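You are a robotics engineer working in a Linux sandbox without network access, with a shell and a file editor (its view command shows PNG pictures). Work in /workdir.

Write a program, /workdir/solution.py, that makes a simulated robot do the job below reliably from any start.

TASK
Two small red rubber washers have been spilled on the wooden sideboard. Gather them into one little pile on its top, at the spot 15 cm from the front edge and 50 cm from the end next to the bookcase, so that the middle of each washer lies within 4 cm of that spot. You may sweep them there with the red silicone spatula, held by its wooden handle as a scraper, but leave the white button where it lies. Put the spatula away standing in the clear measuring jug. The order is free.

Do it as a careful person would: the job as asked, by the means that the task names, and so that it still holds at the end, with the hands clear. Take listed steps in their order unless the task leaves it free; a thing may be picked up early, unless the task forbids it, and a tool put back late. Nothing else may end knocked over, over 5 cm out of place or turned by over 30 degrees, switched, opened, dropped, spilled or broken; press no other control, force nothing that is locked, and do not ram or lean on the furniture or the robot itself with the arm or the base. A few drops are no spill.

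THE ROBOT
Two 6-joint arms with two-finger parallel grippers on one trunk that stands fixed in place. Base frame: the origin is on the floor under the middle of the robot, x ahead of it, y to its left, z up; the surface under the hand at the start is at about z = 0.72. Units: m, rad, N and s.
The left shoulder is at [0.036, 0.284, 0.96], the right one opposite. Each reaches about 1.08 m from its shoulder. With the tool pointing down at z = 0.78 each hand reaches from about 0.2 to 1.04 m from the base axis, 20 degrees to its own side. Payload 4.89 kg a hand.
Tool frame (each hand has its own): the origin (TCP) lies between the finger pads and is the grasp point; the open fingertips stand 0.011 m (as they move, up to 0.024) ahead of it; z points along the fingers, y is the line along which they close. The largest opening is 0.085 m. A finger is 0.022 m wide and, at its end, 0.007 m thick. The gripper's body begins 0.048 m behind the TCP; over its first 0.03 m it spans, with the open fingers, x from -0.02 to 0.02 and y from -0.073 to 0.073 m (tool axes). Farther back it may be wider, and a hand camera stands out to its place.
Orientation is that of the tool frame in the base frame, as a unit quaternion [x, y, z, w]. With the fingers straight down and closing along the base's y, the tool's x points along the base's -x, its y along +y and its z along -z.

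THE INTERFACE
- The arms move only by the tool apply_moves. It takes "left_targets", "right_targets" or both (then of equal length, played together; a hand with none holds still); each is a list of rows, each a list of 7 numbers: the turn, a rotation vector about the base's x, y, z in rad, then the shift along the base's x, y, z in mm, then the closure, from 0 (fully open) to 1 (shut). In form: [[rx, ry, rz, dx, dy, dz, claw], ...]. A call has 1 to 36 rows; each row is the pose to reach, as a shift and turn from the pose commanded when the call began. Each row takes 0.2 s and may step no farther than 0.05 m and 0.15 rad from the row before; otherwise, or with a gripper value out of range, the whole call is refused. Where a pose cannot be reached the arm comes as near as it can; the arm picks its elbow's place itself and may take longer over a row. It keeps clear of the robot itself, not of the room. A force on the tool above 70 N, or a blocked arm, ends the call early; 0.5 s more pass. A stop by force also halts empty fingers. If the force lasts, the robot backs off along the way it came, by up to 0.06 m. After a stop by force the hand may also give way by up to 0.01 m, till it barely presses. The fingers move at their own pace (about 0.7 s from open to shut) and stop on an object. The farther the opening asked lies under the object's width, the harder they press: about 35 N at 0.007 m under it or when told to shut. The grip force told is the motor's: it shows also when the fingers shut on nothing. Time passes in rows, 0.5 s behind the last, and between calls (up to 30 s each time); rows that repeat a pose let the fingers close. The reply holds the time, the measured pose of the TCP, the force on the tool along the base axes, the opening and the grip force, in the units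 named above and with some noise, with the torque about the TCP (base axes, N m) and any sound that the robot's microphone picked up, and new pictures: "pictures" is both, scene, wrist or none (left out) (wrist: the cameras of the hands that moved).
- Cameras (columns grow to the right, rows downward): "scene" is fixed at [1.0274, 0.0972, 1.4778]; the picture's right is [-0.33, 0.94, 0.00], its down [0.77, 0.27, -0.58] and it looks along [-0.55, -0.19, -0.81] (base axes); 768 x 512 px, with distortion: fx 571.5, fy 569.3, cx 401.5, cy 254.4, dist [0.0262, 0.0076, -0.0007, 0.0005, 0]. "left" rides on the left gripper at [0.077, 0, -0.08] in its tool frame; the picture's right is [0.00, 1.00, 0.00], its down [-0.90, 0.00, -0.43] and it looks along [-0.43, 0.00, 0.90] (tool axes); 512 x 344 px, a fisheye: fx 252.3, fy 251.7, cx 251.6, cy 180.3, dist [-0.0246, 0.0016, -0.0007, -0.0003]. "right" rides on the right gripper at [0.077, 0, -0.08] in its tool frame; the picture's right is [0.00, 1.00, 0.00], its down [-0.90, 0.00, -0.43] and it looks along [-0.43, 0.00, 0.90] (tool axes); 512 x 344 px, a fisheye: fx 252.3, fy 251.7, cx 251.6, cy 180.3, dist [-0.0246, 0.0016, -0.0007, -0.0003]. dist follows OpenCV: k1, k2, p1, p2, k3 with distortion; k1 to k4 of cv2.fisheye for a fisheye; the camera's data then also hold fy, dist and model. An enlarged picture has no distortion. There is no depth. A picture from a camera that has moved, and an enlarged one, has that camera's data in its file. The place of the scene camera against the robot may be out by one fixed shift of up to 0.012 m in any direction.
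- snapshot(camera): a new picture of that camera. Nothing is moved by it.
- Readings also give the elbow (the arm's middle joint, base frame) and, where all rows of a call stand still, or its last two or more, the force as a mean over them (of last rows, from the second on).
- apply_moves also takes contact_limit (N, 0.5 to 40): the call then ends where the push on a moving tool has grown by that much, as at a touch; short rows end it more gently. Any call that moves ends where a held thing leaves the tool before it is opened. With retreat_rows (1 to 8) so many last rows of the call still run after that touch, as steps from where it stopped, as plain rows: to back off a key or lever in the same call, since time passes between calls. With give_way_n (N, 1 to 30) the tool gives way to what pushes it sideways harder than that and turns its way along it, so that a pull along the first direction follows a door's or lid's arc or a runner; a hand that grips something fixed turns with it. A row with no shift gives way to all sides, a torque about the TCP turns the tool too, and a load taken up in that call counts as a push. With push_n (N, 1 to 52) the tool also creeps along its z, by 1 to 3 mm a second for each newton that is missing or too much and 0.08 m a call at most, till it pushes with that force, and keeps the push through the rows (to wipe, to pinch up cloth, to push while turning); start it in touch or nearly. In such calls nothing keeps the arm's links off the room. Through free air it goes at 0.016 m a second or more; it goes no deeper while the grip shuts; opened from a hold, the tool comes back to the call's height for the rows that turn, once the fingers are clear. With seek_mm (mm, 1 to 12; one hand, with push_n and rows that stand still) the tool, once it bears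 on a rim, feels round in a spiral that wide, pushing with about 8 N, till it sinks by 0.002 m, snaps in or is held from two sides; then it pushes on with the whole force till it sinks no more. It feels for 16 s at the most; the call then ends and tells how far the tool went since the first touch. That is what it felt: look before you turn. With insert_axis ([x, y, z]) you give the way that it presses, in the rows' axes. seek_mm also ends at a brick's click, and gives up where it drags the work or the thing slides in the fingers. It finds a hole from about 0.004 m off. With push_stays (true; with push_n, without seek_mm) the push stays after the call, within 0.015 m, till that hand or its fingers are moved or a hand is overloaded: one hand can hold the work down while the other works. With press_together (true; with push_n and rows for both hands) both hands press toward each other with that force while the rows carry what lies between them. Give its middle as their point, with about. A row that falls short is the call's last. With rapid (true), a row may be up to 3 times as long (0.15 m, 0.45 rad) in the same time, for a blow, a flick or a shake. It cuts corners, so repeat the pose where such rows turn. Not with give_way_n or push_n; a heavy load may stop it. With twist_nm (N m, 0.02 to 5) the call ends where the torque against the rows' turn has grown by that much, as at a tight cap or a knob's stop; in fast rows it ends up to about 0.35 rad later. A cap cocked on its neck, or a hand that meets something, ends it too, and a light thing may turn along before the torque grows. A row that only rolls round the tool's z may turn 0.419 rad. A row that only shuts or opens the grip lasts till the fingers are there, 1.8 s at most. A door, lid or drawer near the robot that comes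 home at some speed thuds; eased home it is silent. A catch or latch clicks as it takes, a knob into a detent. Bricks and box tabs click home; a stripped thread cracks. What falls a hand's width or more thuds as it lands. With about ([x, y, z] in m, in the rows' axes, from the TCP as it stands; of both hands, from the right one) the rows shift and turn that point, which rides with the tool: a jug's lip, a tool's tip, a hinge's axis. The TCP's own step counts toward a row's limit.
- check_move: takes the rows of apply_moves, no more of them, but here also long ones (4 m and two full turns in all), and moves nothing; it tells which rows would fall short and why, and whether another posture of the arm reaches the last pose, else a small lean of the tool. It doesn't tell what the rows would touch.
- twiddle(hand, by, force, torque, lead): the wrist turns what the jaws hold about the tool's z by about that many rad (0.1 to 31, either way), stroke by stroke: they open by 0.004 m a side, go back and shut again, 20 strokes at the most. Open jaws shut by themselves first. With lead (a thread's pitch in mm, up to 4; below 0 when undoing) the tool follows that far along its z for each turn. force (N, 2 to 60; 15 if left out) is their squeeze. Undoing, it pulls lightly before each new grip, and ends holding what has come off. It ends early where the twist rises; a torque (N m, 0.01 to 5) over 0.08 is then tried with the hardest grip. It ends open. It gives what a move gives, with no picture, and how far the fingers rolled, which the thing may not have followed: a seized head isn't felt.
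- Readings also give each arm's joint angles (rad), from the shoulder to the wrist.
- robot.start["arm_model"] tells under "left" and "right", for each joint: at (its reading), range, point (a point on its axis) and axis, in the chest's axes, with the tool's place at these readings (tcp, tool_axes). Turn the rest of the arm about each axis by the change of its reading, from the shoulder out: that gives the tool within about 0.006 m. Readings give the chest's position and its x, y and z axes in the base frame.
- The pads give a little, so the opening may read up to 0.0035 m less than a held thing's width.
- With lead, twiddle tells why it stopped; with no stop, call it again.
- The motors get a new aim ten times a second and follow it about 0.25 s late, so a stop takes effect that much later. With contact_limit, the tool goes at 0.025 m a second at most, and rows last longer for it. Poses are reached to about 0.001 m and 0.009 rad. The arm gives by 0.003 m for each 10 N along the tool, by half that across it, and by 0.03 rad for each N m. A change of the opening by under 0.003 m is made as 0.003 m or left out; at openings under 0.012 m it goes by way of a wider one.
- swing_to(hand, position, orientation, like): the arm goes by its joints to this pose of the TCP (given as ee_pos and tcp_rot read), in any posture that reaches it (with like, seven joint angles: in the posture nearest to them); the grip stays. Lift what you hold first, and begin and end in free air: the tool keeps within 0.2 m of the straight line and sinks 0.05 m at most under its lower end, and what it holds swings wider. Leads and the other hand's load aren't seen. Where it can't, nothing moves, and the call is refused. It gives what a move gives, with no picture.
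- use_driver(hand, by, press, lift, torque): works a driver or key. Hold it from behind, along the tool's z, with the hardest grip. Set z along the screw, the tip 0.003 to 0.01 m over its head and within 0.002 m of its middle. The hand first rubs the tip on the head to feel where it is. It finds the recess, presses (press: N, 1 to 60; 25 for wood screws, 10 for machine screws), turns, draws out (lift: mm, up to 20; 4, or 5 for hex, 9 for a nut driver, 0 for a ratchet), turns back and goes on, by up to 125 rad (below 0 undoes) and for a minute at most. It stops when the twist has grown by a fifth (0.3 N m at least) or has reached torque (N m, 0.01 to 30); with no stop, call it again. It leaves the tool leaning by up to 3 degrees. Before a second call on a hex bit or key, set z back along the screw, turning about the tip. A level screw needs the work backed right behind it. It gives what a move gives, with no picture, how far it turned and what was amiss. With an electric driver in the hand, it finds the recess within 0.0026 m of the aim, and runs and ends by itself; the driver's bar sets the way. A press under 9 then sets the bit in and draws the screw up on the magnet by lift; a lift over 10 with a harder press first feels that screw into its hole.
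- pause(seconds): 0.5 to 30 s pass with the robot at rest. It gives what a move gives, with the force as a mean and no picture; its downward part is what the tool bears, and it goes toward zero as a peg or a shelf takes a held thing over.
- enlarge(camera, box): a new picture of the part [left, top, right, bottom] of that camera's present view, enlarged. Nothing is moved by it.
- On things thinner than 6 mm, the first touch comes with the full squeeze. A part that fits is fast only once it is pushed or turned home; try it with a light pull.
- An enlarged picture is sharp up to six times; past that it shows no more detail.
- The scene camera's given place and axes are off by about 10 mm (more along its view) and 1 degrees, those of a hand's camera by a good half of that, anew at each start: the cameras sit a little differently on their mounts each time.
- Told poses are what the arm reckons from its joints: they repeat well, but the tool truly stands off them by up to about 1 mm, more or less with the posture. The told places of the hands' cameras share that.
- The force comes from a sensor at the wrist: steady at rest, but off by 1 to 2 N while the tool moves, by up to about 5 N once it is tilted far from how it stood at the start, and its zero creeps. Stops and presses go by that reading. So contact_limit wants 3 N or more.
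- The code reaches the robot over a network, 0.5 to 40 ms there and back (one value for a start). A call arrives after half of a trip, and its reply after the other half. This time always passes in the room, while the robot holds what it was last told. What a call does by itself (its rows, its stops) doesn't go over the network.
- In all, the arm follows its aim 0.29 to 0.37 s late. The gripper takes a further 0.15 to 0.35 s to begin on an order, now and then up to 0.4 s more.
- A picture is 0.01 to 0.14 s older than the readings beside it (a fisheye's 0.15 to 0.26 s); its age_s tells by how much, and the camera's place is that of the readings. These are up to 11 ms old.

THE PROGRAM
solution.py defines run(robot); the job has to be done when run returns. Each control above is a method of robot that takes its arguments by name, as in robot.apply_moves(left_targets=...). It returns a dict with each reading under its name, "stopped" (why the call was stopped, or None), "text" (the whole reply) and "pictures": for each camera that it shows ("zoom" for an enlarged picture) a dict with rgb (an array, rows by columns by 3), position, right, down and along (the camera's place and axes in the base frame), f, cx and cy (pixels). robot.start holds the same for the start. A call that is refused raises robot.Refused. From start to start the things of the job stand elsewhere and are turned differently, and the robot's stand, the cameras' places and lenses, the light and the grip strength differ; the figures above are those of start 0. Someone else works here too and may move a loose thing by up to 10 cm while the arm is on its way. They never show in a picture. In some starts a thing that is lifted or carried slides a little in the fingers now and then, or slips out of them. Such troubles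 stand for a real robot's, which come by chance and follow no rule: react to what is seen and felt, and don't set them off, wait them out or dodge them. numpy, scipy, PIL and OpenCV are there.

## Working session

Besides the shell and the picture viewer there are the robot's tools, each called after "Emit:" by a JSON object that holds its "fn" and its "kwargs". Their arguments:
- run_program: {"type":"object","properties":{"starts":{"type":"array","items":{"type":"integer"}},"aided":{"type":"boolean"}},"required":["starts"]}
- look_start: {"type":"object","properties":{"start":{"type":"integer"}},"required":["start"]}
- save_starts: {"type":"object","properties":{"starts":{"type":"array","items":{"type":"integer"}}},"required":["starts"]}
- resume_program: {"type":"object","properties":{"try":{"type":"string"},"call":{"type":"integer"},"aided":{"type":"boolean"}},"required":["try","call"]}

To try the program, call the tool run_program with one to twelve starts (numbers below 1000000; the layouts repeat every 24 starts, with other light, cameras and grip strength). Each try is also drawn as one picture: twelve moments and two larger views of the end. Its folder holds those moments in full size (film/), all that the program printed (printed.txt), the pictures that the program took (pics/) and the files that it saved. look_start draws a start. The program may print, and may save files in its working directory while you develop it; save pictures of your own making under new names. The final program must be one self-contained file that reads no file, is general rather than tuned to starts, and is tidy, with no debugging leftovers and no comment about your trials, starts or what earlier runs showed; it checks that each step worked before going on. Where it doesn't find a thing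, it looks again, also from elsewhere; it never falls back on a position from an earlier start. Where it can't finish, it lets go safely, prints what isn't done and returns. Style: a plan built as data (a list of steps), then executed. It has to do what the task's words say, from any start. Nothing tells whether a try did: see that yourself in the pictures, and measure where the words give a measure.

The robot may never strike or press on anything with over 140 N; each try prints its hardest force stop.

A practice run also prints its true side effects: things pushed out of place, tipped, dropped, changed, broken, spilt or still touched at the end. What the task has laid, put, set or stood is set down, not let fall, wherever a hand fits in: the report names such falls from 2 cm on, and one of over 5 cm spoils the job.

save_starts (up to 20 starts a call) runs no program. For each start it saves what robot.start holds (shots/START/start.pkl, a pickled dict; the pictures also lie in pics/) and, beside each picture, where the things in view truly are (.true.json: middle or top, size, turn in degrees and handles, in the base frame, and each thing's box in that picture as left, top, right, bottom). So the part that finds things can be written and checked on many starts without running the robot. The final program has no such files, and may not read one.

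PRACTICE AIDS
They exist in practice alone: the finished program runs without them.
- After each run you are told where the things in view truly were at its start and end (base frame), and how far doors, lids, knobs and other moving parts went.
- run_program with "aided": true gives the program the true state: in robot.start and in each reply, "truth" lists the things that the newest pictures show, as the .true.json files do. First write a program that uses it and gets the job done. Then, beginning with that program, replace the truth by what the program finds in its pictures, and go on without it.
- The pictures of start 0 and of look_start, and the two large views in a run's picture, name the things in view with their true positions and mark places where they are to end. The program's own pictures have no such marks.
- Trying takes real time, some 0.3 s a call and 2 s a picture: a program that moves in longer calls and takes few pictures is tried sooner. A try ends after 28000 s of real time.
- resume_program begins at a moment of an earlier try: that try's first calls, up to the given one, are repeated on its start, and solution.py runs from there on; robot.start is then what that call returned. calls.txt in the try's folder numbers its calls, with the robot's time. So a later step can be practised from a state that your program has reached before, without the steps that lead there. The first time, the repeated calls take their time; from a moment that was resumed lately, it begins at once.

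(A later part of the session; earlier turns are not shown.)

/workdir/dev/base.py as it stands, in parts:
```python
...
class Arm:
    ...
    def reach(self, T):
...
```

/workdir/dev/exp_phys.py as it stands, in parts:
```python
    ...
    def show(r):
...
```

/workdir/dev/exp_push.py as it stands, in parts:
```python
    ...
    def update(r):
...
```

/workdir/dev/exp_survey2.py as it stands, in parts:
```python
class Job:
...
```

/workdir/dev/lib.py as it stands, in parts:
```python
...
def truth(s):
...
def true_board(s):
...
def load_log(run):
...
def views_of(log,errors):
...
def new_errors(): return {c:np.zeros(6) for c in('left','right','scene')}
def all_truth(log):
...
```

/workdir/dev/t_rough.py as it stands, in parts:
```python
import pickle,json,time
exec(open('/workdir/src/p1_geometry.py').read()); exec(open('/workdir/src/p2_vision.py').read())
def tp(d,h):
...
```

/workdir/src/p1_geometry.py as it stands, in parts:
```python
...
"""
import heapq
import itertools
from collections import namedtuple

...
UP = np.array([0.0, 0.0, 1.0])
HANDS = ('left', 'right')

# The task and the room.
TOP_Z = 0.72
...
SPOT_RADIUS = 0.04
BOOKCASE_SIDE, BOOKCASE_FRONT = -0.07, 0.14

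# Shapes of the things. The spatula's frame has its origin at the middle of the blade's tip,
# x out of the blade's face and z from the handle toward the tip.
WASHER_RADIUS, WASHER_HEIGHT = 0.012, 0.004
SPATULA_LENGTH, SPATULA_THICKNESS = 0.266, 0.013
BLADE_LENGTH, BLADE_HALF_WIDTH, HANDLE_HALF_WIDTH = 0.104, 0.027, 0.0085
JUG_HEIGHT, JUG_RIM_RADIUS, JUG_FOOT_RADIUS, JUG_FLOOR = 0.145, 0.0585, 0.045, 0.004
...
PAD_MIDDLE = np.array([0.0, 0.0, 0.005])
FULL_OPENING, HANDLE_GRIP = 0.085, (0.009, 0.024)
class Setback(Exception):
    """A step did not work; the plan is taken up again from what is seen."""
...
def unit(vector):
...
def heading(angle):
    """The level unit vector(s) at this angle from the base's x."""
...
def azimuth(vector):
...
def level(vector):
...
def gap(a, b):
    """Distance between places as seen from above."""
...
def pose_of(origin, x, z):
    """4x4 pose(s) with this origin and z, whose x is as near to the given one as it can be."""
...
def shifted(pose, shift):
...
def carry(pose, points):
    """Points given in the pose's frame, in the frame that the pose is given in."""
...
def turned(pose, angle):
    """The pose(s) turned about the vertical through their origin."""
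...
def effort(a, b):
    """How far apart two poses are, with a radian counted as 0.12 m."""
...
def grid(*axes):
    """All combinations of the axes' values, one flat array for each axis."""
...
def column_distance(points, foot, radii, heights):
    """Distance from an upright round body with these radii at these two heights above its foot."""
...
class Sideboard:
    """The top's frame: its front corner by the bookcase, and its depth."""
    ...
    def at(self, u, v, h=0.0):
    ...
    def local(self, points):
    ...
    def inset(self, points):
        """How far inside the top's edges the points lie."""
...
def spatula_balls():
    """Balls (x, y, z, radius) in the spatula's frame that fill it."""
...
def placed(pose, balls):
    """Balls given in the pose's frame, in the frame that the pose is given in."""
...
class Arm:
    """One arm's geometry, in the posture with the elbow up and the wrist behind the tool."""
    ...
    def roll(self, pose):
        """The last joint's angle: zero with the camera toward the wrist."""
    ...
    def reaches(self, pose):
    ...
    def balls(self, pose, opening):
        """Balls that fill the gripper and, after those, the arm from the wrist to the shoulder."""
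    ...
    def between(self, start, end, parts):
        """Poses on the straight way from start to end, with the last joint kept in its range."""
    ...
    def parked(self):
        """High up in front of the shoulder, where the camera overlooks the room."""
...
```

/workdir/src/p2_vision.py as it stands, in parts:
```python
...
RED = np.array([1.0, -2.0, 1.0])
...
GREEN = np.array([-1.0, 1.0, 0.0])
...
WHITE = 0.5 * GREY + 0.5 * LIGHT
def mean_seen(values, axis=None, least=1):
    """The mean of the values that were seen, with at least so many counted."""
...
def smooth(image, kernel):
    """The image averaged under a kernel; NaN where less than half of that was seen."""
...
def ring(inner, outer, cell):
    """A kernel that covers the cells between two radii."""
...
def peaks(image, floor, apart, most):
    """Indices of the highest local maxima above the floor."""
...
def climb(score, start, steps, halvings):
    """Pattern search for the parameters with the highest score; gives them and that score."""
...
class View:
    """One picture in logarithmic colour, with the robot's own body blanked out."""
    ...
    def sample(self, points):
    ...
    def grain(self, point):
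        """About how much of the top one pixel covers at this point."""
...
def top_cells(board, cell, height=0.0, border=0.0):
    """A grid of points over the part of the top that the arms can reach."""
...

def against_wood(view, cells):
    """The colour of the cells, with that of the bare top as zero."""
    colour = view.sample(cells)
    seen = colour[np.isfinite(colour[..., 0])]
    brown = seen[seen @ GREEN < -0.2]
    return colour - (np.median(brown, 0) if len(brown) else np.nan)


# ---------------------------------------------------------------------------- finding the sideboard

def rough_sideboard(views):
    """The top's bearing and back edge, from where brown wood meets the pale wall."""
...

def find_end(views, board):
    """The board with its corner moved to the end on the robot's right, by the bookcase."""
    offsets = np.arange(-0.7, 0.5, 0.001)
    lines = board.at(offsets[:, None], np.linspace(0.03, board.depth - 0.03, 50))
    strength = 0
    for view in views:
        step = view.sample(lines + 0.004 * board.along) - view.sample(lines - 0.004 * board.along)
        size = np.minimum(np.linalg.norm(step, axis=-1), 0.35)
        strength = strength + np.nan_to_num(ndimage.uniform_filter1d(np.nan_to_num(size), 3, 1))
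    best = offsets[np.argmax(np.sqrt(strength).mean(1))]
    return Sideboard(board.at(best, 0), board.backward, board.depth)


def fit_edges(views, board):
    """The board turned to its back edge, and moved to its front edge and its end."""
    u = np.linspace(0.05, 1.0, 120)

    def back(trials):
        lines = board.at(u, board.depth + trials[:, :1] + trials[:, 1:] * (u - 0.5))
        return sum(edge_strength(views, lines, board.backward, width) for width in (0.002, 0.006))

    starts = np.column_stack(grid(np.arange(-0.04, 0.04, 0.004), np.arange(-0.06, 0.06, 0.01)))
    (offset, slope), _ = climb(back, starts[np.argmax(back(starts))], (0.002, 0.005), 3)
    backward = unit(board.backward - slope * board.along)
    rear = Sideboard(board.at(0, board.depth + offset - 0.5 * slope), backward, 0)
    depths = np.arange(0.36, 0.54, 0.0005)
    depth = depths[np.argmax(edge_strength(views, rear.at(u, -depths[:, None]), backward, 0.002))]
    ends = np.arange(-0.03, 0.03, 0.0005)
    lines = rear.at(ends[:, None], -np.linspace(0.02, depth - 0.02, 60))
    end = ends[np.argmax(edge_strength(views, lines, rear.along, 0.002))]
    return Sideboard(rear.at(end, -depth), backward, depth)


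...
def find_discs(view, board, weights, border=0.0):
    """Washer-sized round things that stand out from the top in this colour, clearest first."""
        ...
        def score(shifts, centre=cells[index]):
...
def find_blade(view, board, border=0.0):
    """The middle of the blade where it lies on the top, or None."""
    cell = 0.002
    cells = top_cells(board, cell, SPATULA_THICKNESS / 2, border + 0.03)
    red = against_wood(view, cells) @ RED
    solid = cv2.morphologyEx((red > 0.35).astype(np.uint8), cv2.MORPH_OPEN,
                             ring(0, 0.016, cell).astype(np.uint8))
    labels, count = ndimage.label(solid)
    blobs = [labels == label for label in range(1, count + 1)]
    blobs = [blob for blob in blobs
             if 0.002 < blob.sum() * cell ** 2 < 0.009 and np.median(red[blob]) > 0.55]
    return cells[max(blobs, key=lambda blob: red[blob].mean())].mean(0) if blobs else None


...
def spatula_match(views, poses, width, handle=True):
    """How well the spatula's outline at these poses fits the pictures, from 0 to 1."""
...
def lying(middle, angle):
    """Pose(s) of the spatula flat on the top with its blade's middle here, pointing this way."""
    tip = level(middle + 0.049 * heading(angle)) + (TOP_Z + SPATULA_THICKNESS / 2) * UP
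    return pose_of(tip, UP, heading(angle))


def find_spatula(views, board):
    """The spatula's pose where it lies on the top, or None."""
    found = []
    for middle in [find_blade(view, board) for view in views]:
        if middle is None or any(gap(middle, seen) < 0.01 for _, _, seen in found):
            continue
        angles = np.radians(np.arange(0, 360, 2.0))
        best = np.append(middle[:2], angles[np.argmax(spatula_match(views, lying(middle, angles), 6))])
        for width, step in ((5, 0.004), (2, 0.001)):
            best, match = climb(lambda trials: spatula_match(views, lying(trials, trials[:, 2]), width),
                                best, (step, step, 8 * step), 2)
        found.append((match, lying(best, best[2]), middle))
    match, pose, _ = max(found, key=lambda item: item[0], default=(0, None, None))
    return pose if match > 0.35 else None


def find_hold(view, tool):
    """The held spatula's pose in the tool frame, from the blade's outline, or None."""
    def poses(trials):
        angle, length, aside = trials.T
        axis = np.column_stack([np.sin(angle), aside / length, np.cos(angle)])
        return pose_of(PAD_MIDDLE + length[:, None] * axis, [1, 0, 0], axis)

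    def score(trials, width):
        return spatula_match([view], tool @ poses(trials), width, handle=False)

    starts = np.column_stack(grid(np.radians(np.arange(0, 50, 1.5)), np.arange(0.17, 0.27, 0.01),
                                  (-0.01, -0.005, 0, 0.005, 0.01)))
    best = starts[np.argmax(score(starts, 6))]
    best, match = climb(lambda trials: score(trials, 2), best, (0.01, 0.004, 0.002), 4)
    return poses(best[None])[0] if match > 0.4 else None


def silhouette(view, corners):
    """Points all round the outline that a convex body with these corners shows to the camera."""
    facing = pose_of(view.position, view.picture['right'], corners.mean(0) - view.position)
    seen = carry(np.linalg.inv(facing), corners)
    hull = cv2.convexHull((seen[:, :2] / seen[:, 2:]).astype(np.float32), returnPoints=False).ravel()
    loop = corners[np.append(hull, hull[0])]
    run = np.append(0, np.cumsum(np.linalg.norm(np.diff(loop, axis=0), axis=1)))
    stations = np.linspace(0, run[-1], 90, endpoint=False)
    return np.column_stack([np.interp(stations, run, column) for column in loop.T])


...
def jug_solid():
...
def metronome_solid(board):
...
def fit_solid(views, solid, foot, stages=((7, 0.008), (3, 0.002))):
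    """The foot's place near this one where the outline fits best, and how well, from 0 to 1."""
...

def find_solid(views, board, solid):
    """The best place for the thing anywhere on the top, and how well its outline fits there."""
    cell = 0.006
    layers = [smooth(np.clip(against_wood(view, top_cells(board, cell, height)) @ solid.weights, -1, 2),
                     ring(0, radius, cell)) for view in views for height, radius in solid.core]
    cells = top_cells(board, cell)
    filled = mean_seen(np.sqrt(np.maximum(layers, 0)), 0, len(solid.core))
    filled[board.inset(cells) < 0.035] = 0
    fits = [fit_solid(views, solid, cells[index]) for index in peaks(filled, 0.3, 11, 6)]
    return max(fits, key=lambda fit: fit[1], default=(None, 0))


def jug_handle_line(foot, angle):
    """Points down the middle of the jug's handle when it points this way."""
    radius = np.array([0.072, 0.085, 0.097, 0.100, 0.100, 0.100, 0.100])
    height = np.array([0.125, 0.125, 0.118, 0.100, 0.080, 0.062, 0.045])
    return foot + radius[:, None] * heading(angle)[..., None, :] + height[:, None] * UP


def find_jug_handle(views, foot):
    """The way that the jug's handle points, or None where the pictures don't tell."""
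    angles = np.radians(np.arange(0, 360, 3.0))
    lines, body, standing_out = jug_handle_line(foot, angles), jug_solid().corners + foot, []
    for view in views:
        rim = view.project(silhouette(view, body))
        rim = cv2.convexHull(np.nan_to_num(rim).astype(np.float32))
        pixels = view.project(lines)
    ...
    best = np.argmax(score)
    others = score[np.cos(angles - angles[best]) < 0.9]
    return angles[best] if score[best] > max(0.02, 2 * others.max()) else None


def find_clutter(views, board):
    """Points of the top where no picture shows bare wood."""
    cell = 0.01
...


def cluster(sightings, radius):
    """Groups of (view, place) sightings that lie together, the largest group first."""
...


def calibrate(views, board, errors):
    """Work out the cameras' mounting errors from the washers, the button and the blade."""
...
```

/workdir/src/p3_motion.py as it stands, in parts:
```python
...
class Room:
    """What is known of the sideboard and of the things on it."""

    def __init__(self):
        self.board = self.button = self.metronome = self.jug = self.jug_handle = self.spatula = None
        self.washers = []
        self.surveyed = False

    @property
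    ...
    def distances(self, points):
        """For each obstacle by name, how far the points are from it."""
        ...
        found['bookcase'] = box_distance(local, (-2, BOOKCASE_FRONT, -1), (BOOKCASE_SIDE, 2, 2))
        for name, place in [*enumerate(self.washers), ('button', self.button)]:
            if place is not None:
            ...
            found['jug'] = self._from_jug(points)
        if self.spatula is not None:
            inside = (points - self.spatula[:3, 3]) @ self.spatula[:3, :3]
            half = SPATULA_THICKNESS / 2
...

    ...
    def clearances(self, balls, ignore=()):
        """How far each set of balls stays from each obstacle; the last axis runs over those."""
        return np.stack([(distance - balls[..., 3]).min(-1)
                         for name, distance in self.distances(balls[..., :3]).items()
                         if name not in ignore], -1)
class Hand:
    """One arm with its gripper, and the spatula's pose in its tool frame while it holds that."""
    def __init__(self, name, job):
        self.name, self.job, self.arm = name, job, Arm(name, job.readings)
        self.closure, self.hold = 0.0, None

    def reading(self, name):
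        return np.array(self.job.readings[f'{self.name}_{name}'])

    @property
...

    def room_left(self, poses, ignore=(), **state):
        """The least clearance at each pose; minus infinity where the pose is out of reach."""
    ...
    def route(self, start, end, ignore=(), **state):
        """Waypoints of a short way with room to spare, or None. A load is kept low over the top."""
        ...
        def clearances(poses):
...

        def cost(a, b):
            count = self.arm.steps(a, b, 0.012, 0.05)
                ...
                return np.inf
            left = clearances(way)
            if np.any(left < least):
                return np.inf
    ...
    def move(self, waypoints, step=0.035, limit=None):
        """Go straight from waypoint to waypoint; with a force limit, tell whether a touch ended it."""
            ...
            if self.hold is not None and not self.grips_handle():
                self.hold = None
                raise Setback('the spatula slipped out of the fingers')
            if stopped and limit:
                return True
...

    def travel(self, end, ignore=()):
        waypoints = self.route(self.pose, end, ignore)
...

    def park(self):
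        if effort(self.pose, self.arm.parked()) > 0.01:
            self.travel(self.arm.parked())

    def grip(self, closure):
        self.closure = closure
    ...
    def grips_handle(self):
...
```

View /tmp/a.png

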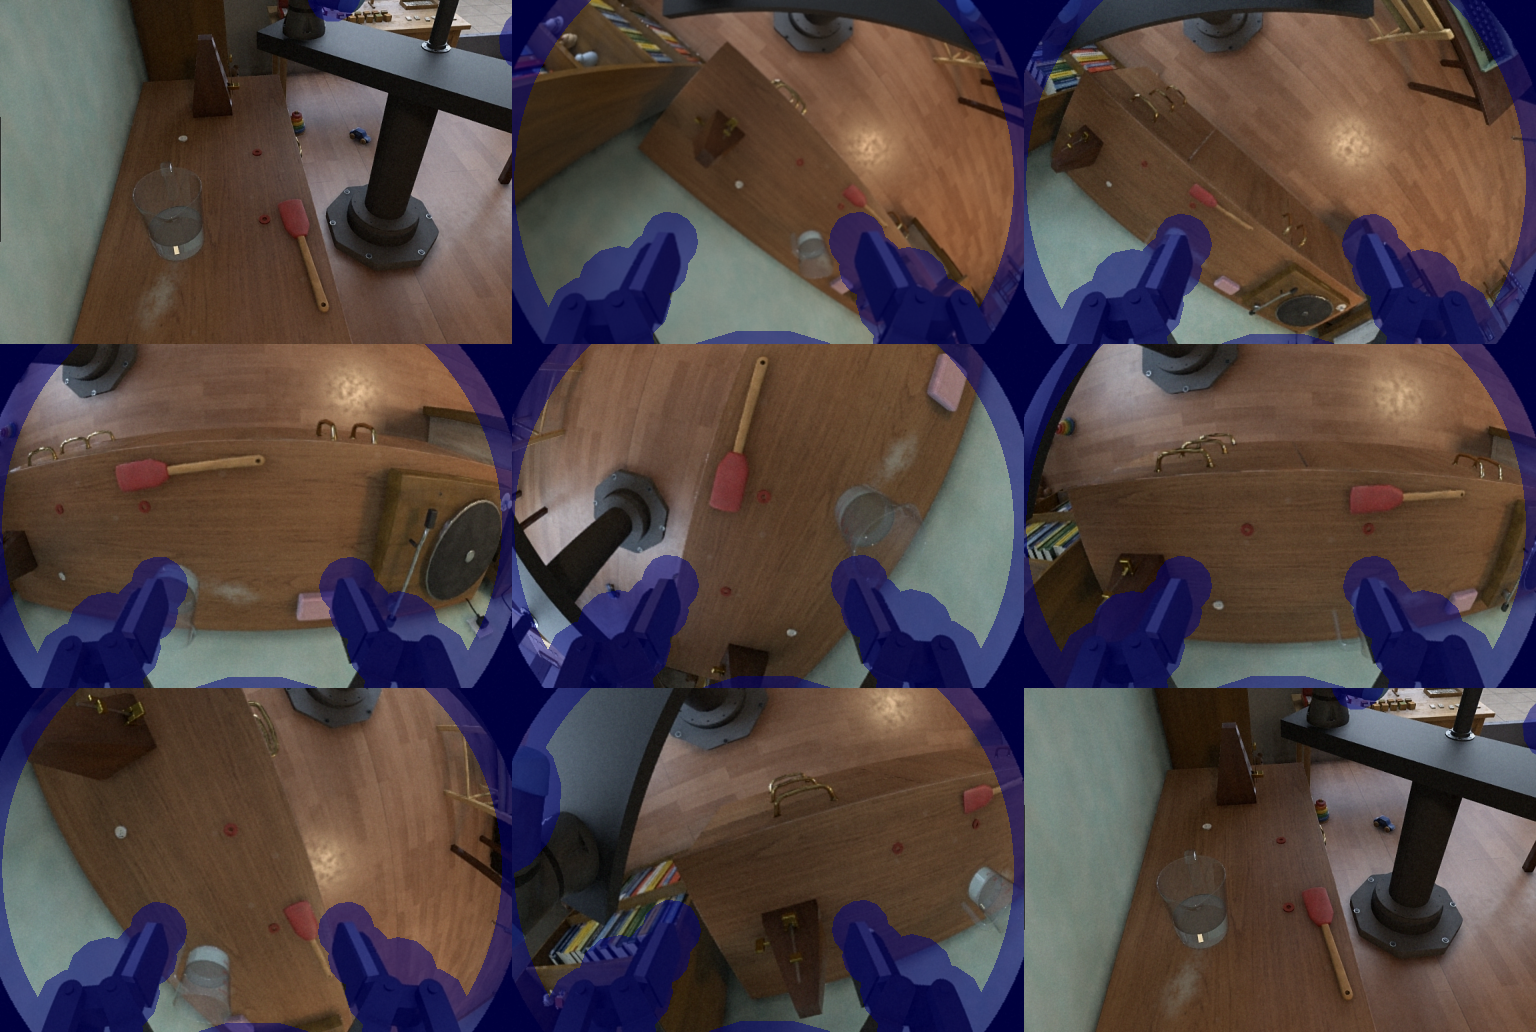

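```bash
cd /workdir && cat > /tmp/t.py <<'E'
exec(open('/workdir/dev/lib.py').read()); exec(open('/workdir/dev/exp_survey2.py').read())
for s in (1,3,23):
    log=load_log(f'010_start{s}'); V=views_of(log,new_errors())
    class R: start=log[0][2]
    job=Job(R); job.readings=V[-1].reply; board=job.room.board=rough_sideboard(V[:3]); L=job.left
    pose=pose_of(board.at(.30,.08,.33),-heading(azimuth(board.backward)+1.2),-UP)
    other=job.right.arm.balls(job.right.pose,.085)
    for P in (L.pose,pose):
        b=L.balls(P); d=cdist(b[:,:3],other[:,:3])-other[:,3]-b[:,3:]
        print(s,P[:3,3].round(2),L.arm.reaches(P),np.degrees(L.arm.roll(P)).round(),job.room.clearances(b).round(3),d.min().round(3),np.unravel_index(d.argmin(),d.shape))
    t=time.time(); print(L.route(L.pose,pose) is None,time.time()-t)
E
python3 /tmp/t.py
cat > dev/t_survey.py <<'E'
exec(open('/workdir/dev/lib.py').read())
for run in sys.argv[1:]:
    s=int(run.split('start')[1]); log=load_log(run); errors=new_errors(); V=views_of(log,errors); T=true_board(s); tr=all_truth(log[:14])+truth(s)
    get=lambda n:[np.array(t.get('centre',t.get('top'))) for t in tr if t['name']==n]
    t0=time.time(); b=rough_sideboard(V[:3]); W=V[3:11]
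    b=find_end(W,b); e0=T.local(b.at(0,.22))[0]
    calibrate(W,b,errors); t1=time.time()
    b=fit_edges(W,b); t2=time.time()
    print(run,'end0 %.3f'%e0,'spot err',(1000*(T.local(b.at(.5,.15))-[.5,.15,0]))[:2].round(1),'ang %.2f depth %.4f'%(np.degrees(azimuth(b.backward)-azimuth(T.backward)),b.depth),'t %.1f %.1f'%(t1-t0,t2-t1))
    for name,w in(('tap washer',RED),('coat button',WHITE)):
        print('  ',name,[v.camera[0]+':'+','.join('%.1f'%(1000*min(gap(p,q) for q in get(name))) for p in find_discs(v,b,w)) for v in W])
    t2=time.time();P=find_spatula(W,b); sp=[t for t in tr if t['name']=='silicone spatula'][0]
    print('   spatula',None if P is None else ((1000*(carry(P,np.array([[0,0,-.133]]))[0]-sp['centre']))[:2].round(1),round(np.degrees(azimuth(P[:3,2]))-sp['yaw'],1)),end=' ')
    j,m=find_solid(W,b,jug_solid()); tj=[t for t in tr if t['name']=='water jug']
    a=find_jug_handle(W,j)
    print('jug',(1000*(j-tj[0]['top']))[:2].round(1) if tj else j.round(3),round(m,2),'handle',a and round((np.degrees(a)-(tj[0]['yaw'] if tj else 0)+180)%360-180),end=' ')
    j,m=find_solid(W,b,metronome_solid(b)); print('metro',(1000*(j-get('metronome')[0]))[:2].round(1),round(m,2),'t %.1f'%(time.time()-t2))
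E
python3 dev/t_survey.py $(cd runs; ls -d 010*)
```

```text
1 [ 0.59 -0.15  1.05] True -62.0 [0.09  0.301 0.066] 0.119 (np.int64(18), np.int64(1))
1 [ 0.59 -0.15  1.05] True -62.0 [0.09  0.301 0.066] 0.12 (np.int64(18), np.int64(1))
False 0.0026552677154541016
3 [ 0.59 -0.16  1.05] True -62.0 [0.09  0.301 0.066] 0.113 (np.int64(18), np.int64(1))
3 [ 0.59 -0.16  1.05] True -62.0 [0.09  0.301 0.066] 0.112 (np.int64(18), np.int64(1))
False 0.002490520477294922
23 [ 0.59 -0.16  1.05] True -62.0 [0.09  0.302 0.066] 0.112 (np.int64(18), np.int64(1))
23 [ 0.59 -0.16  1.05] True -62.0 [0.09  0.301 0.066] 0.112 (np.int64(18), np.int64(1))
False 0.002610445022583008
010_start0 end0 0.005 spot err [-1.4 -0.4] ang 0.14 depth 0.4445 t 1.9 0.3
   tap washer ['s:1.8,1.4', 'r:1.4,0.4', 'l:1.7,2.6', 'l:1.1', 'l:1.4,1.1', 'l:0.8,1.6', 'l:1.5,0.7', 'l:1.8,1.4']
   coat button ['s:1.0', 'r:1.5', 'l:1.7', 'l:2.0', 'l:3.5', 'l:', 'l:1.2', 'l:']
   spatula (array([-2.2,  1.4]), np.float64(-0.6)) jug [-0.6 -1.7] 0.69 handle 1 metro [-0.6  0.8] 0.59 t 1.1
010_start1 end0 -0.001 spot err [-1.5  1. ] ang 0.14 depth 0.4450 t 1.8 0.3
   tap washer ['s:1.7,2.1', 'r:2.1,2.0', 'l:3.2,2.3', 'l:1.3,1.3', 'l:2.5,1.7', 'l:2.0,1.6', 'l:1.9,1.7']
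   coat button ['s:1.7', 'r:1.5', 'l:', 'l:2.2', 'l:3.3,237.5', 'l:', 'l:1.8']
   spatula (array([-0.8,  0. ]), np.float64(-0.3)) jug [-0.  -1.4] 0.71 handle -1 metro [ 0.9 -1.3] 0.63 t 1.0
010_start10 end0 -0.004 spot err [-2.2 -1. ] ang 0.14 depth 0.4445 t 1.5 0.3
   tap washer ['s:2.3,2.3', 'r:2.5,2.4', 'l:1.5,3.6', 'l:2.2,2.1', 'l:2.5,2.4', 'l:2.5,2.8', 'l:1.5,2.4']
   coat button ['s:2.5', 'r:2.3', 'l:3.5', 'l:2.8', 'l:2.9', 'l:2.0', 'l:3.9']
   spatula (array([-1.4,  2.8]), np.float64(0.2)) jug [-3.3  2.5] 0.74 handle None metro [-1.3  0.4] 0.64 t 1.2
010_start12 end0 -0.004 spot err [-1.3 -0.2] ang 0.04 depth 0.4455 t 1.8 0.4
   tap washer ['s:0.6,0.6', 'r:1.4,0.6', 'l:1.6,2.6', 'l:0.5,0.5', 'l:0.4,0.9', 'l:0.8,0.9', 'l:0.8,0.3', 'l:1.1,0.3']
   coat button ['s:1.3', 'r:0.6', 'l:1.8', 'l:1.2,910.7', 'l:2.0', 'l:0.6', 'l:1.1', 'l:']
   spatula (array([-1.6,  1.1]), np.float64(-0.1)) jug [-0.9  0.4] 0.66 handle None metro [ 1.  -1.8] 0.59 t 1.0
010_start16 end0 0.577 spot err [592.   -4.5] ang 0.39 depth 0.4475 t 1.2 0.3
   tap washer ['s:', 'r:', 'l:', 'l:', 'l:', 'l:', 'l:']
   coat button ['s:', 'r:', 'l:', 'l:', 'l:', 'l:', 'l:']
   spatula (array([0.7, 0.6]), np.float64(-0.1)) jug [446.5 427.3] 0.4 handle None metro [1059.4 1021.8] 0.58 t 1.0
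010_start21 end0 -0.008 spot err [-1.6 -0.5] ang -0.18 depth 0.4465 t 1.9 0.3
   tap washer ['s:1.1,1.1', 'r:0.9,1.8', 'l:1.8,2.2', 'l:1.0,1.8', 'l:1.0,1.4', 'l:1.6,1.9', 'l:1.0,1.4', 'l:1.2,1.0']
   coat button ['s:2.1', 'r:', 'l:3.1', 'l:1.7', 'l:2.7,465.4', 'l:', 'l:1.5', 'l:']
   spatula (array([-1.,  0.]), np.float64(0.1)) jug [0.6 0.3] 0.56 handle None metro [ 0.1 -1.3] 0.72 t 1.0
010_start22 end0 -0.018 spot err [-1.1  1.3] ang -0.04 depth 0.4445 t 1.6 0.3
   tap washer ['s:0.9,6.1', 'r:1.4,1.3', 'l:1.5,2.0', 'l:0.7', 'l:0.8', 'l:0.4,1.3', 'l:0.6']
   coat button ['s:2.2', 'r:1.4', 'l:2.6', 'l:2.7', 'l:1.8', 'l:', 'l:1.8,157.6']
   spatula (array([-1.8, -1.9]), np.float64(-0.7)) jug [-2.2  2.4] 0.67 handle 4 metro [ 0.1 -1.7] 0.59 t 0.9
010_start23 end0 -0.015 spot err [0.1 1.4] ang -0.04 depth 0.4475 t 1.7 0.3
   tap washer ['s:2.0,1.9', 'r:0.7,2.2', 'l:0.8,2.3', 'l:1.9,2.3', 'l:1.7,1.6', 'l:0.8,1.5', 'l:1.5,1.9']
   coat button ['s:2.2', 'r:2.9', 'l:3.0', 'l:3.2', 'l:2.8', 'l:3.0', 'l:2.6']
   spatula (array([ 1.2, -3.2]), np.float64(-0.6)) jug [1.  0.7] 0.65 handle -4 metro [ 1.5 -3. ] 0.61 t 0.9
010_start3 end0 0.559 spot err [565.7  -4.9] ang 0.18 depth 0.4510 t 1.3 0.3
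   tap washer ['s:', 'r:', 'l:', 'l:', 'l:', 'l:', 'l:']
   coat button ['s:', 'r:337.2', 'l:', 'l:994.4', 'l:', 'l:', 'l:']
   spatula (array([0.7, 0.4]), np.float64(0.3)) jug [-0.7  0.8] 0.76 handle 1 metro [1073.3 1022.6] 0.67 t 0.9
010_start8 end0 -0.002 spot err [2.2 1.1] ang -0.14 depth 0.4440 t 1.9 0.4
   tap washer ['s:1.4,0.5', 'r:1.0,1.4', 'l:1.1,1.2', 'l:1.1,2.4', 'l:0.4,1.5', 'l:0.9,0.7', 'l:0.8,0.5', 'l:1.1,0.5']
   coat button ['s:1.2', 'r:0.5', 'l:1.4', 'l:1.5,794.6', 'l:0.4', 'l:0.9', 'l:1.7', 'l:1.7']
   spatula (array([-0.2,  0.9]), np.float64(-0.5)) jug [0.7 2.4] 0.83 handle 3 metro [ 1.4 -1.5] 0.63 t 1.1
```

```bash
cd /workdir && python3 - <<'E'
s=open('src/p2_vision.py').read()
a=s.index('def find_end('); b=s.index('def fit_edges(')
s=s[:a]+'''def find_end(views, board):
    """The board with its corner moved to the end on the robot's right, by the bookcase.

    That is the one edge that runs across the whole depth of the top in every view.
    """
    offsets = np.arange(-0.7, 0.5, 0.001)
    lines = board.at(offsets[:, None], np.linspace(0.03, board.depth - 0.03, 50))
    strength = 0
    for view in views:
        step = view.sample(lines + 0.004 * board.along) - view.sample(lines - 0.004 * board.along)
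        size = ndimage.maximum_filter1d(np.nan_to_num(np.linalg.norm(step, axis=-1)), 9, 0)
        throughout = np.percentile(size, 25, 1)
        throughout = np.clip(throughout - ndimage.median_filter(throughout, 81), 0, 0.2)
        strength = strength + ndimage.gaussian_filter1d(throughout, 12 if view.fisheye else 25)
    best = offsets[np.argmax(strength)]
    if DEBUG: print([(round(offsets[i], 3), round(strength[i], 3)) for i, in peaks(strength, 0, 60, 3)])
    return Sideboard(board.at(best, 0), board.backward, board.depth)


'''+s[b:]
s=s.replace("    return angles[best] if score[best] > max(0.02","    if DEBUG: print('handle', np.degrees(angles[best]), score[best], others.max())\n    return angles[best] if score[best] > max(0.02")
open('src/p2_vision.py','w').write(s)
E
sed -i '1a DEBUG=0' dev/lib.py
cat > /tmp/t.py <<'E'
exec(open('/workdir/dev/lib.py').read())
np.set_printoptions(legacy='1.25')
for run in sorted(glob.glob('runs/010*')):
    run=run[5:]; s=int(run.split('start')[1]); log=load_log(run); errors=new_errors(); V=views_of(log,errors); T=true_board(s)
    b=rough_sideboard(V[:3]); DEBUG=1; print(run,'true %.3f'%b.local(T.at(0,.22))[0],end=' '); b=find_end(V[:11],b); W=V[3:11]; calibrate(W,b,errors); b=fit_edges(W,b)
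    j,m=find_solid(W,b,jug_solid()); print('   ',[t['yaw'] for t in truth(s) if 'jug' in t['name']][:1],end=' '); find_jug_handle(W,j)
E
python3 /tmp/t.py
```

```text
010_start0 true -0.123 [(-0.122, 0.369), (0.011, 0.031), (-0.243, 0.03)]
    [47.0] handle 48.00000000000001 0.08676689301849043 0.003067914644877129
010_start1 true -0.112 [(-0.114, 0.28), (0.389, 0.042), (0.117, 0.042)]
    [-125.0] handle 234.0 0.08470189843126523 0.014698518606332629
010_start10 true -0.062 [(-0.064, 0.24), (-0.133, 0.042), (0.072, 0.034)]
    [-55.0] handle 306.0 0.06152440706888832 0.03540358656928653
010_start12 true -0.088 [(-0.094, 0.441), (-0.25, 0.045), (0.126, 0.038)]
    [-127.0] handle 228.00000000000003 0.03410753270499727 0.018504054551003738
010_start16 true -0.162 [(-0.157, 0.235), (0.405, 0.09), (0.453, 0.06)]
    [-28.0] handle 330.0 0.06959178181183645 0.009941379865466208
010_start21 true -0.100 [(-0.104, 0.438), (-0.184, 0.087), (0.133, 0.039)]
    [-64.0] handle 207.0 0.01199620080081535 0.010753873314773824
010_start22 true -0.112 [(-0.125, 0.205), (0.413, 0.028), (0.233, 0.025)]
    [-118.0] handle 246.00000000000003 0.06454544984377347 0.028104571501413975
010_start23 true -0.000 [(-0.006, 0.289), (0.414, 0.07), (0.24, 0.036)]
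    [34.0] handle 29.999999999999996 0.09926143804603736 0.007327010147813436
010_start3 true -0.100 [(-0.11, 0.268), (0.499, 0.048), (-0.218, 0.046)]
    [-151.0] handle 207.0 0.06294759642160856 0.0215135383605957
010_start8 true -0.088 [(-0.093, 0.447), (0.079, 0.041), (0.132, 0.036)]
    [129.0] handle 132.0 0.053734295898013644 0.020831308364868167
```

```bash
cd /workdir && python3 - <<'E'
s=open('src/p2_vision.py').read()
s=s.replace("    if DEBUG: print([(round(offsets[i], 3), round(strength[i], 3)) for i, in peaks(strength, 0, 60, 3)])\n","")
s=s.replace("    if DEBUG: print('handle', np.degrees(angles[best]), score[best], others.max())\n","")
s=s.replace('''    best = offsets[np.argmax(strength)]
    return Sideboard(board.at(best, 0), board.backward, board.depth)
''','''    if strength.max() < 0.08:
        raise Setback('the end of the sideboard was not found')
    return Sideboard(board.at(offsets[np.argmax(strength)], 0), board.backward, board.depth)
''')
s=s.replace("max(0.02, 2 * others.max())","max(0.025, 1.6 * others.max())")
a=s.index('def find_clutter('); b=s.index('def cluster(')
s=s[:a]+'''def red_in_jug(view, board, foot):
    """How red the reddest part of the jug's inside looks, or NaN where the view doesn't show it."""
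    radius, angle, height = grid((0, 0.012, 0.024), np.radians(np.arange(0, 360, 30)), (0.02, 0.05, 0.08))
    inside = view.sample(foot + radius[:, None] * heading(angle) + height[:, None] * UP)
    red = (inside - wood_colour(view, board)) @ RED
    return np.nanpercentile(red, 85) if np.isfinite(red).mean() > 0.7 else np.nan


'''+s[b:]
a=s.index('def against_wood('); b=s.index('# ---------------------------------------------------------------------------- finding the sideboard')
s=s[:a]+'''def wood_colour(view, board):
    """The colour of the bare top in this view."""
    colour = view.sample(top_cells(board, 0.01)).reshape(-1, 3)
    brown = colour[colour @ GREEN < -0.2]
    return np.median(brown, 0) if len(brown) else np.full(3, np.nan)


'''+s[b:]
s=s.replace("    red = against_wood(view, cells) @ RED\n","    red = (view.sample(cells) - wood_colour(view, board)) @ RED\n")
a=s.index('def find_spatula('); b=s.index('def find_hold(')
s=s[:a]+'''def find_spatula(views, board, last=None):
    """The spatula's pose where it lies on the top, or None; its last pose is tried too."""
    middles = [find_blade(view, board) for view in views]
    if last is not None:
        middles.append(last[:3, 3] - BLADE_MIDDLE * last[:3, 2])
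    found = []
    for middle in middles:
        if middle is None or any(gap(middle, seen) < 0.01 for _, _, seen in found):
            continue
        angles = np.radians(np.arange(0, 360, 2.0))
        best = np.append(middle[:2], angles[np.argmax(spatula_match(views, lying(middle, angles), 6))])
        for width, step in ((5, 0.004), (2, 0.001)):
            best, match = climb(lambda trials: spatula_match(views, lying(trials, trials[:, 2]), width),
                                best, (step, step, 8 * step), 2)
        found.append((match, lying(best, best[2]), middle))
    match, pose, _ = max(found, key=lambda item: item[0], default=(0, None, None))
    return pose if match > 0.35 else None


'''+s[b:]
s=s.replace("level(middle + 0.049 * heading(angle))","level(middle + BLADE_MIDDLE * heading(angle))")
a=s.index('def find_hold('); b=s.index('def silhouette(')
s=s[:a]+'''def hold_of(angle, length, aside=0.0):
    """Pose(s) of the spatula in the tool frame, pinched so far from its tip and swung by this angle."""
    angle, length, aside = np.broadcast_arrays(angle, length, aside)
    axis = np.stack([np.sin(angle), aside / length, np.cos(angle)], -1)
    face = np.stack([np.cos(angle), 0 * angle, -np.sin(angle)], -1)
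    return pose_of(PAD_MIDDLE + length[..., None] * axis, face, axis)


def find_hold(view, tool):
    """The held spatula's pose in the tool frame, from the blade's outline, or None."""
    def score(trials, width):
        return spatula_match([view], tool @ hold_of(*trials.T), width, handle=False)

    starts = np.column_stack(grid(np.radians(np.arange(-15, 55, 1.5)), np.arange(0.17, 0.27, 0.01),
                                  (-0.01, -0.005, 0, 0.005, 0.01)))
    best = starts[np.argmax(score(starts, 6))]
    best, match = climb(lambda trials: score(trials, 2), best, (0.01, 0.004, 0.002), 4)
    return hold_of(*best) if match > 0.4 else None


'''+s[b:]
a=s.index('def find_solid('); b=s.index('def jug_handle_line(')
s=s[:a]+'''def find_solid(views, board, solid, near=None):
    """The best place for the thing on the top, or near this place, and how well it fits there."""
    cell, layers = 0.006, []
    for view in views:
        wood = wood_colour(view, board)
        for height, radius in solid.core:
            colour = (view.sample(top_cells(board, cell, height)) - wood) @ solid.weights
            layers.append(smooth(np.clip(colour, -1, 2), ring(0, radius, cell)))
    cells = top_cells(board, cell)
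    filled = mean_seen(np.sqrt(np.maximum(layers, 0)), 0, len(solid.core))
    filled[board.inset(cells) < 0.035] = 0
    if near is not None:
        filled[gap(cells, near) > MOVED_AT_MOST] = 0
    fits = [fit_solid(views, solid, cells[index]) for index in peaks(filled, 0.3, 11, 6)]
    return max(fits, key=lambda fit: fit[1], default=(None, 0))


'''+s[b:]
open('src/p2_vision.py','w').write(s)

s=open('src/p1_geometry.py').read()
s=s.replace("BLADE_LENGTH, BLADE_HALF_WIDTH, HANDLE_HALF_WIDTH = 0.104, 0.027, 0.0085","BLADE_LENGTH, BLADE_MIDDLE, BLADE_HALF_WIDTH, HANDLE_HALF_WIDTH = 0.104, 0.049, 0.027, 0.0085")
s=s.replace("BOOKCASE_SIDE, BOOKCASE_FRONT = -0.07, 0.14\n","BOOKCASE_SIDE, BOOKCASE_FRONT = -0.07, 0.14\nMOVED_AT_MOST = 0.15\n")
s=s.replace("HANDS = ('left', 'right')\n","HANDS = ('left', 'right')\nCAMERAS = ('scene', *HANDS)\n")
s=s.replace("from collections import namedtuple","from collections import Counter, namedtuple")
open('src/p1_geometry.py','w').write(s)

s=open('src/p3_motion.py').read()
s=s.replace('''    def __init__(self):
        self.board = self.button = self.metronome = self.jug = self.jug_handle = self.spatula = None
        self.washers = []
        self.surveyed = False
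''','''    MARGINS = {'sideboard': 0.0, 'spatula': 0.002, 'button': 0.005, 0: 0.002, 1: 0.002}

    def __init__(self):
        self.board = self.button = self.metronome = self.jug = self.jug_handle = self.spatula = None
        self.washers = {}
        self.missing = {0, 1, 'spatula', 'jug'}
        self.surveyed = self.stowed = False
''')
s=s.replace('''"""What is known of the sideboard and of the things on it."""''','''"""What is known of the sideboard and of the things on it. The washers are named 0 and 1."""''')
s=s.replace("[*enumerate(self.washers), ('button', self.button)]","[*self.washers.items(), ('button', self.button)]")
s=s.replace('''        if self.spatula is not None:
            inside''','''        if self.stowed:
            found['spatula'] = column_distance(points, self.jug, (0.05, 0.11), (JUG_HEIGHT, SPATULA_LENGTH))
        elif self.spatula is not None:
            inside''')
s=s.replace('''        """How far each set of balls stays from each obstacle; the last axis runs over those."""
        return np.stack([(distance - balls[..., 3]).min(-1)
''','''        """The room that sets of balls leave beyond each obstacle's margin, along a new last axis."""
        return np.stack([(distance - balls[..., 3]).min(-1) - self.MARGINS.get(name, 0.012)
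''')
a=s.index('    def room_left('); b=s.index('        def cost(a, b):')
s=s[:a]+'''    def clearances(self, poses, ignore=(), **state):
        """The room left to each obstacle and to the other arm, along a new last axis."""
        balls, other = self.balls(poses, **state), self.other.arm.balls(self.other.pose, FULL_OPENING)
        apart = (cdist(balls[..., :3].reshape(-1, 3), other[:, :3]) - other[:, 3]).min(1)
        apart = (apart.reshape(balls.shape[:-1]) - balls[..., 3]).min(-1, keepdims=True)
        return np.concatenate([self.job.room.clearances(balls, ignore), apart - 0.03], -1)

    def room_left(self, poses, ignore=(), **state):
        """The least clearance at each pose; minus infinity where the pose is out of reach."""
        left = np.where(self.arm.reaches(poses), 0.0, -np.inf)
        within = np.isfinite(left)
        if within.any():
            left[within] = self.clearances(poses[within], ignore, **state).min(-1)
        return left

    def route(self, start, end, ignore=(), **state):
        """Waypoints of a short way with room to spare, or None. A load is kept low over the top."""
        room, hold = self.job.room, state.get('hold', self.hold)
        least = np.minimum(self.clearances(np.stack([start, end]), ignore, **state).min(0) - 0.003, 0.006)

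'''+s[b:]
s=s.replace("            left = clearances(way)\n","            left = self.clearances(way, ignore, **state)\n")
s=s.replace('''        self.closure, self.hold = 0.0, None

''','''        self.closure, self.hold = 0.0, None
        picture = job.readings['pictures'][name]
        self.camera = np.linalg.inv(self.pose) @ pose_of(picture['position'], picture['right'], picture['along'])

''')
s=s.replace('''                self.hold = None
                raise Setback('the spatula slipped''','''                self.hold = None
                self.job.room.missing.add('spatula')
                raise Setback('the spatula slipped''')
s=s.replace('''    def park(self):''','''    def travel_to_first(self, poses):
        """Travel to the first of these poses that a way leads to."""
        for pose in poses[:8]:
            if effort(self.pose, pose) < 0.002:
                return
            waypoints = self.route(self.pose, pose)
            if waypoints is not None:
                self.move(waypoints)
                return
        raise Setback(f'there is no free way for the {self.name} arm')

    def park(self):''')
a=s.index('    def travel(self, end'); b=s.index('    def travel_to_first(')
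s=s[:a]+s[b:]
s=s.replace('''    def travel_to_first(self, poses):
        """Travel to the first of these poses that a way leads to."""
        for pose in poses[:8]:''','''    def travel(self, poses):
        """Travel to this pose, or to the first of these poses that a way leads to."""
        for pose in np.reshape(poses, (-1, 4, 4))[:8]:''')
s=s.replace('''        if effort(self.pose, self.arm.parked()) > 0.01:
            self.travel''','''        if not self.is_parked():
            self.travel''')
s=s.replace('''    def grip(self, closure):''','''    def is_parked(self):
        return effort(self.pose, self.arm.parked()) < 0.01

    def grip(self, closure):''')
open('src/p3_motion.py','w').write(s)
E
cat > src/p4_looking.py <<'E'
# ---------------------------------------------------------------------------- looking

class Job:
    """The robot, its latest readings, and what it has seen."""

    def __init__(self, robot):
        self.robot, self.readings, self.room = robot, dict(robot.start), Room()
        self.left, self.right = self.hands = [Hand(name, self) for name in HANDS]
        self.errors = {camera: np.zeros(6) for camera in CAMERAS}
        self.first_views = [self.view(*shot) for shot in robot.start['pictures'].items()]
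        self.rounds, self.stalls = Counter(), Counter()

    def call(self, control, **arguments):
        try:
            reply = getattr(self.robot, control)(**arguments)
        except self.robot.Refused as refusal:
            raise Setback(f'a call was refused: {refusal}') from refusal
        self.readings.update(reply)
        return reply

    def view(self, camera, picture=None):
        picture = picture or self.call('snapshot', camera=camera)['pictures'][camera]
        body = np.vstack([hand.arm.balls(hand.pose, hand.reading('grip_width')) for hand in self.hands])
        return View(camera, picture, self.errors, body)

    def look(self, hand):
        """Take pictures with this hand's camera and the scene camera; gives the names of what is seen."""
        views = [self.view(hand.name), self.view('scene')]
        if hand.hold is not None:
            hold = find_hold(views[0], hand.pose)
            hand.hold = hand.hold if hold is None else hold
        return self.note(views)

    def look_at(self, hand, points, through=()):
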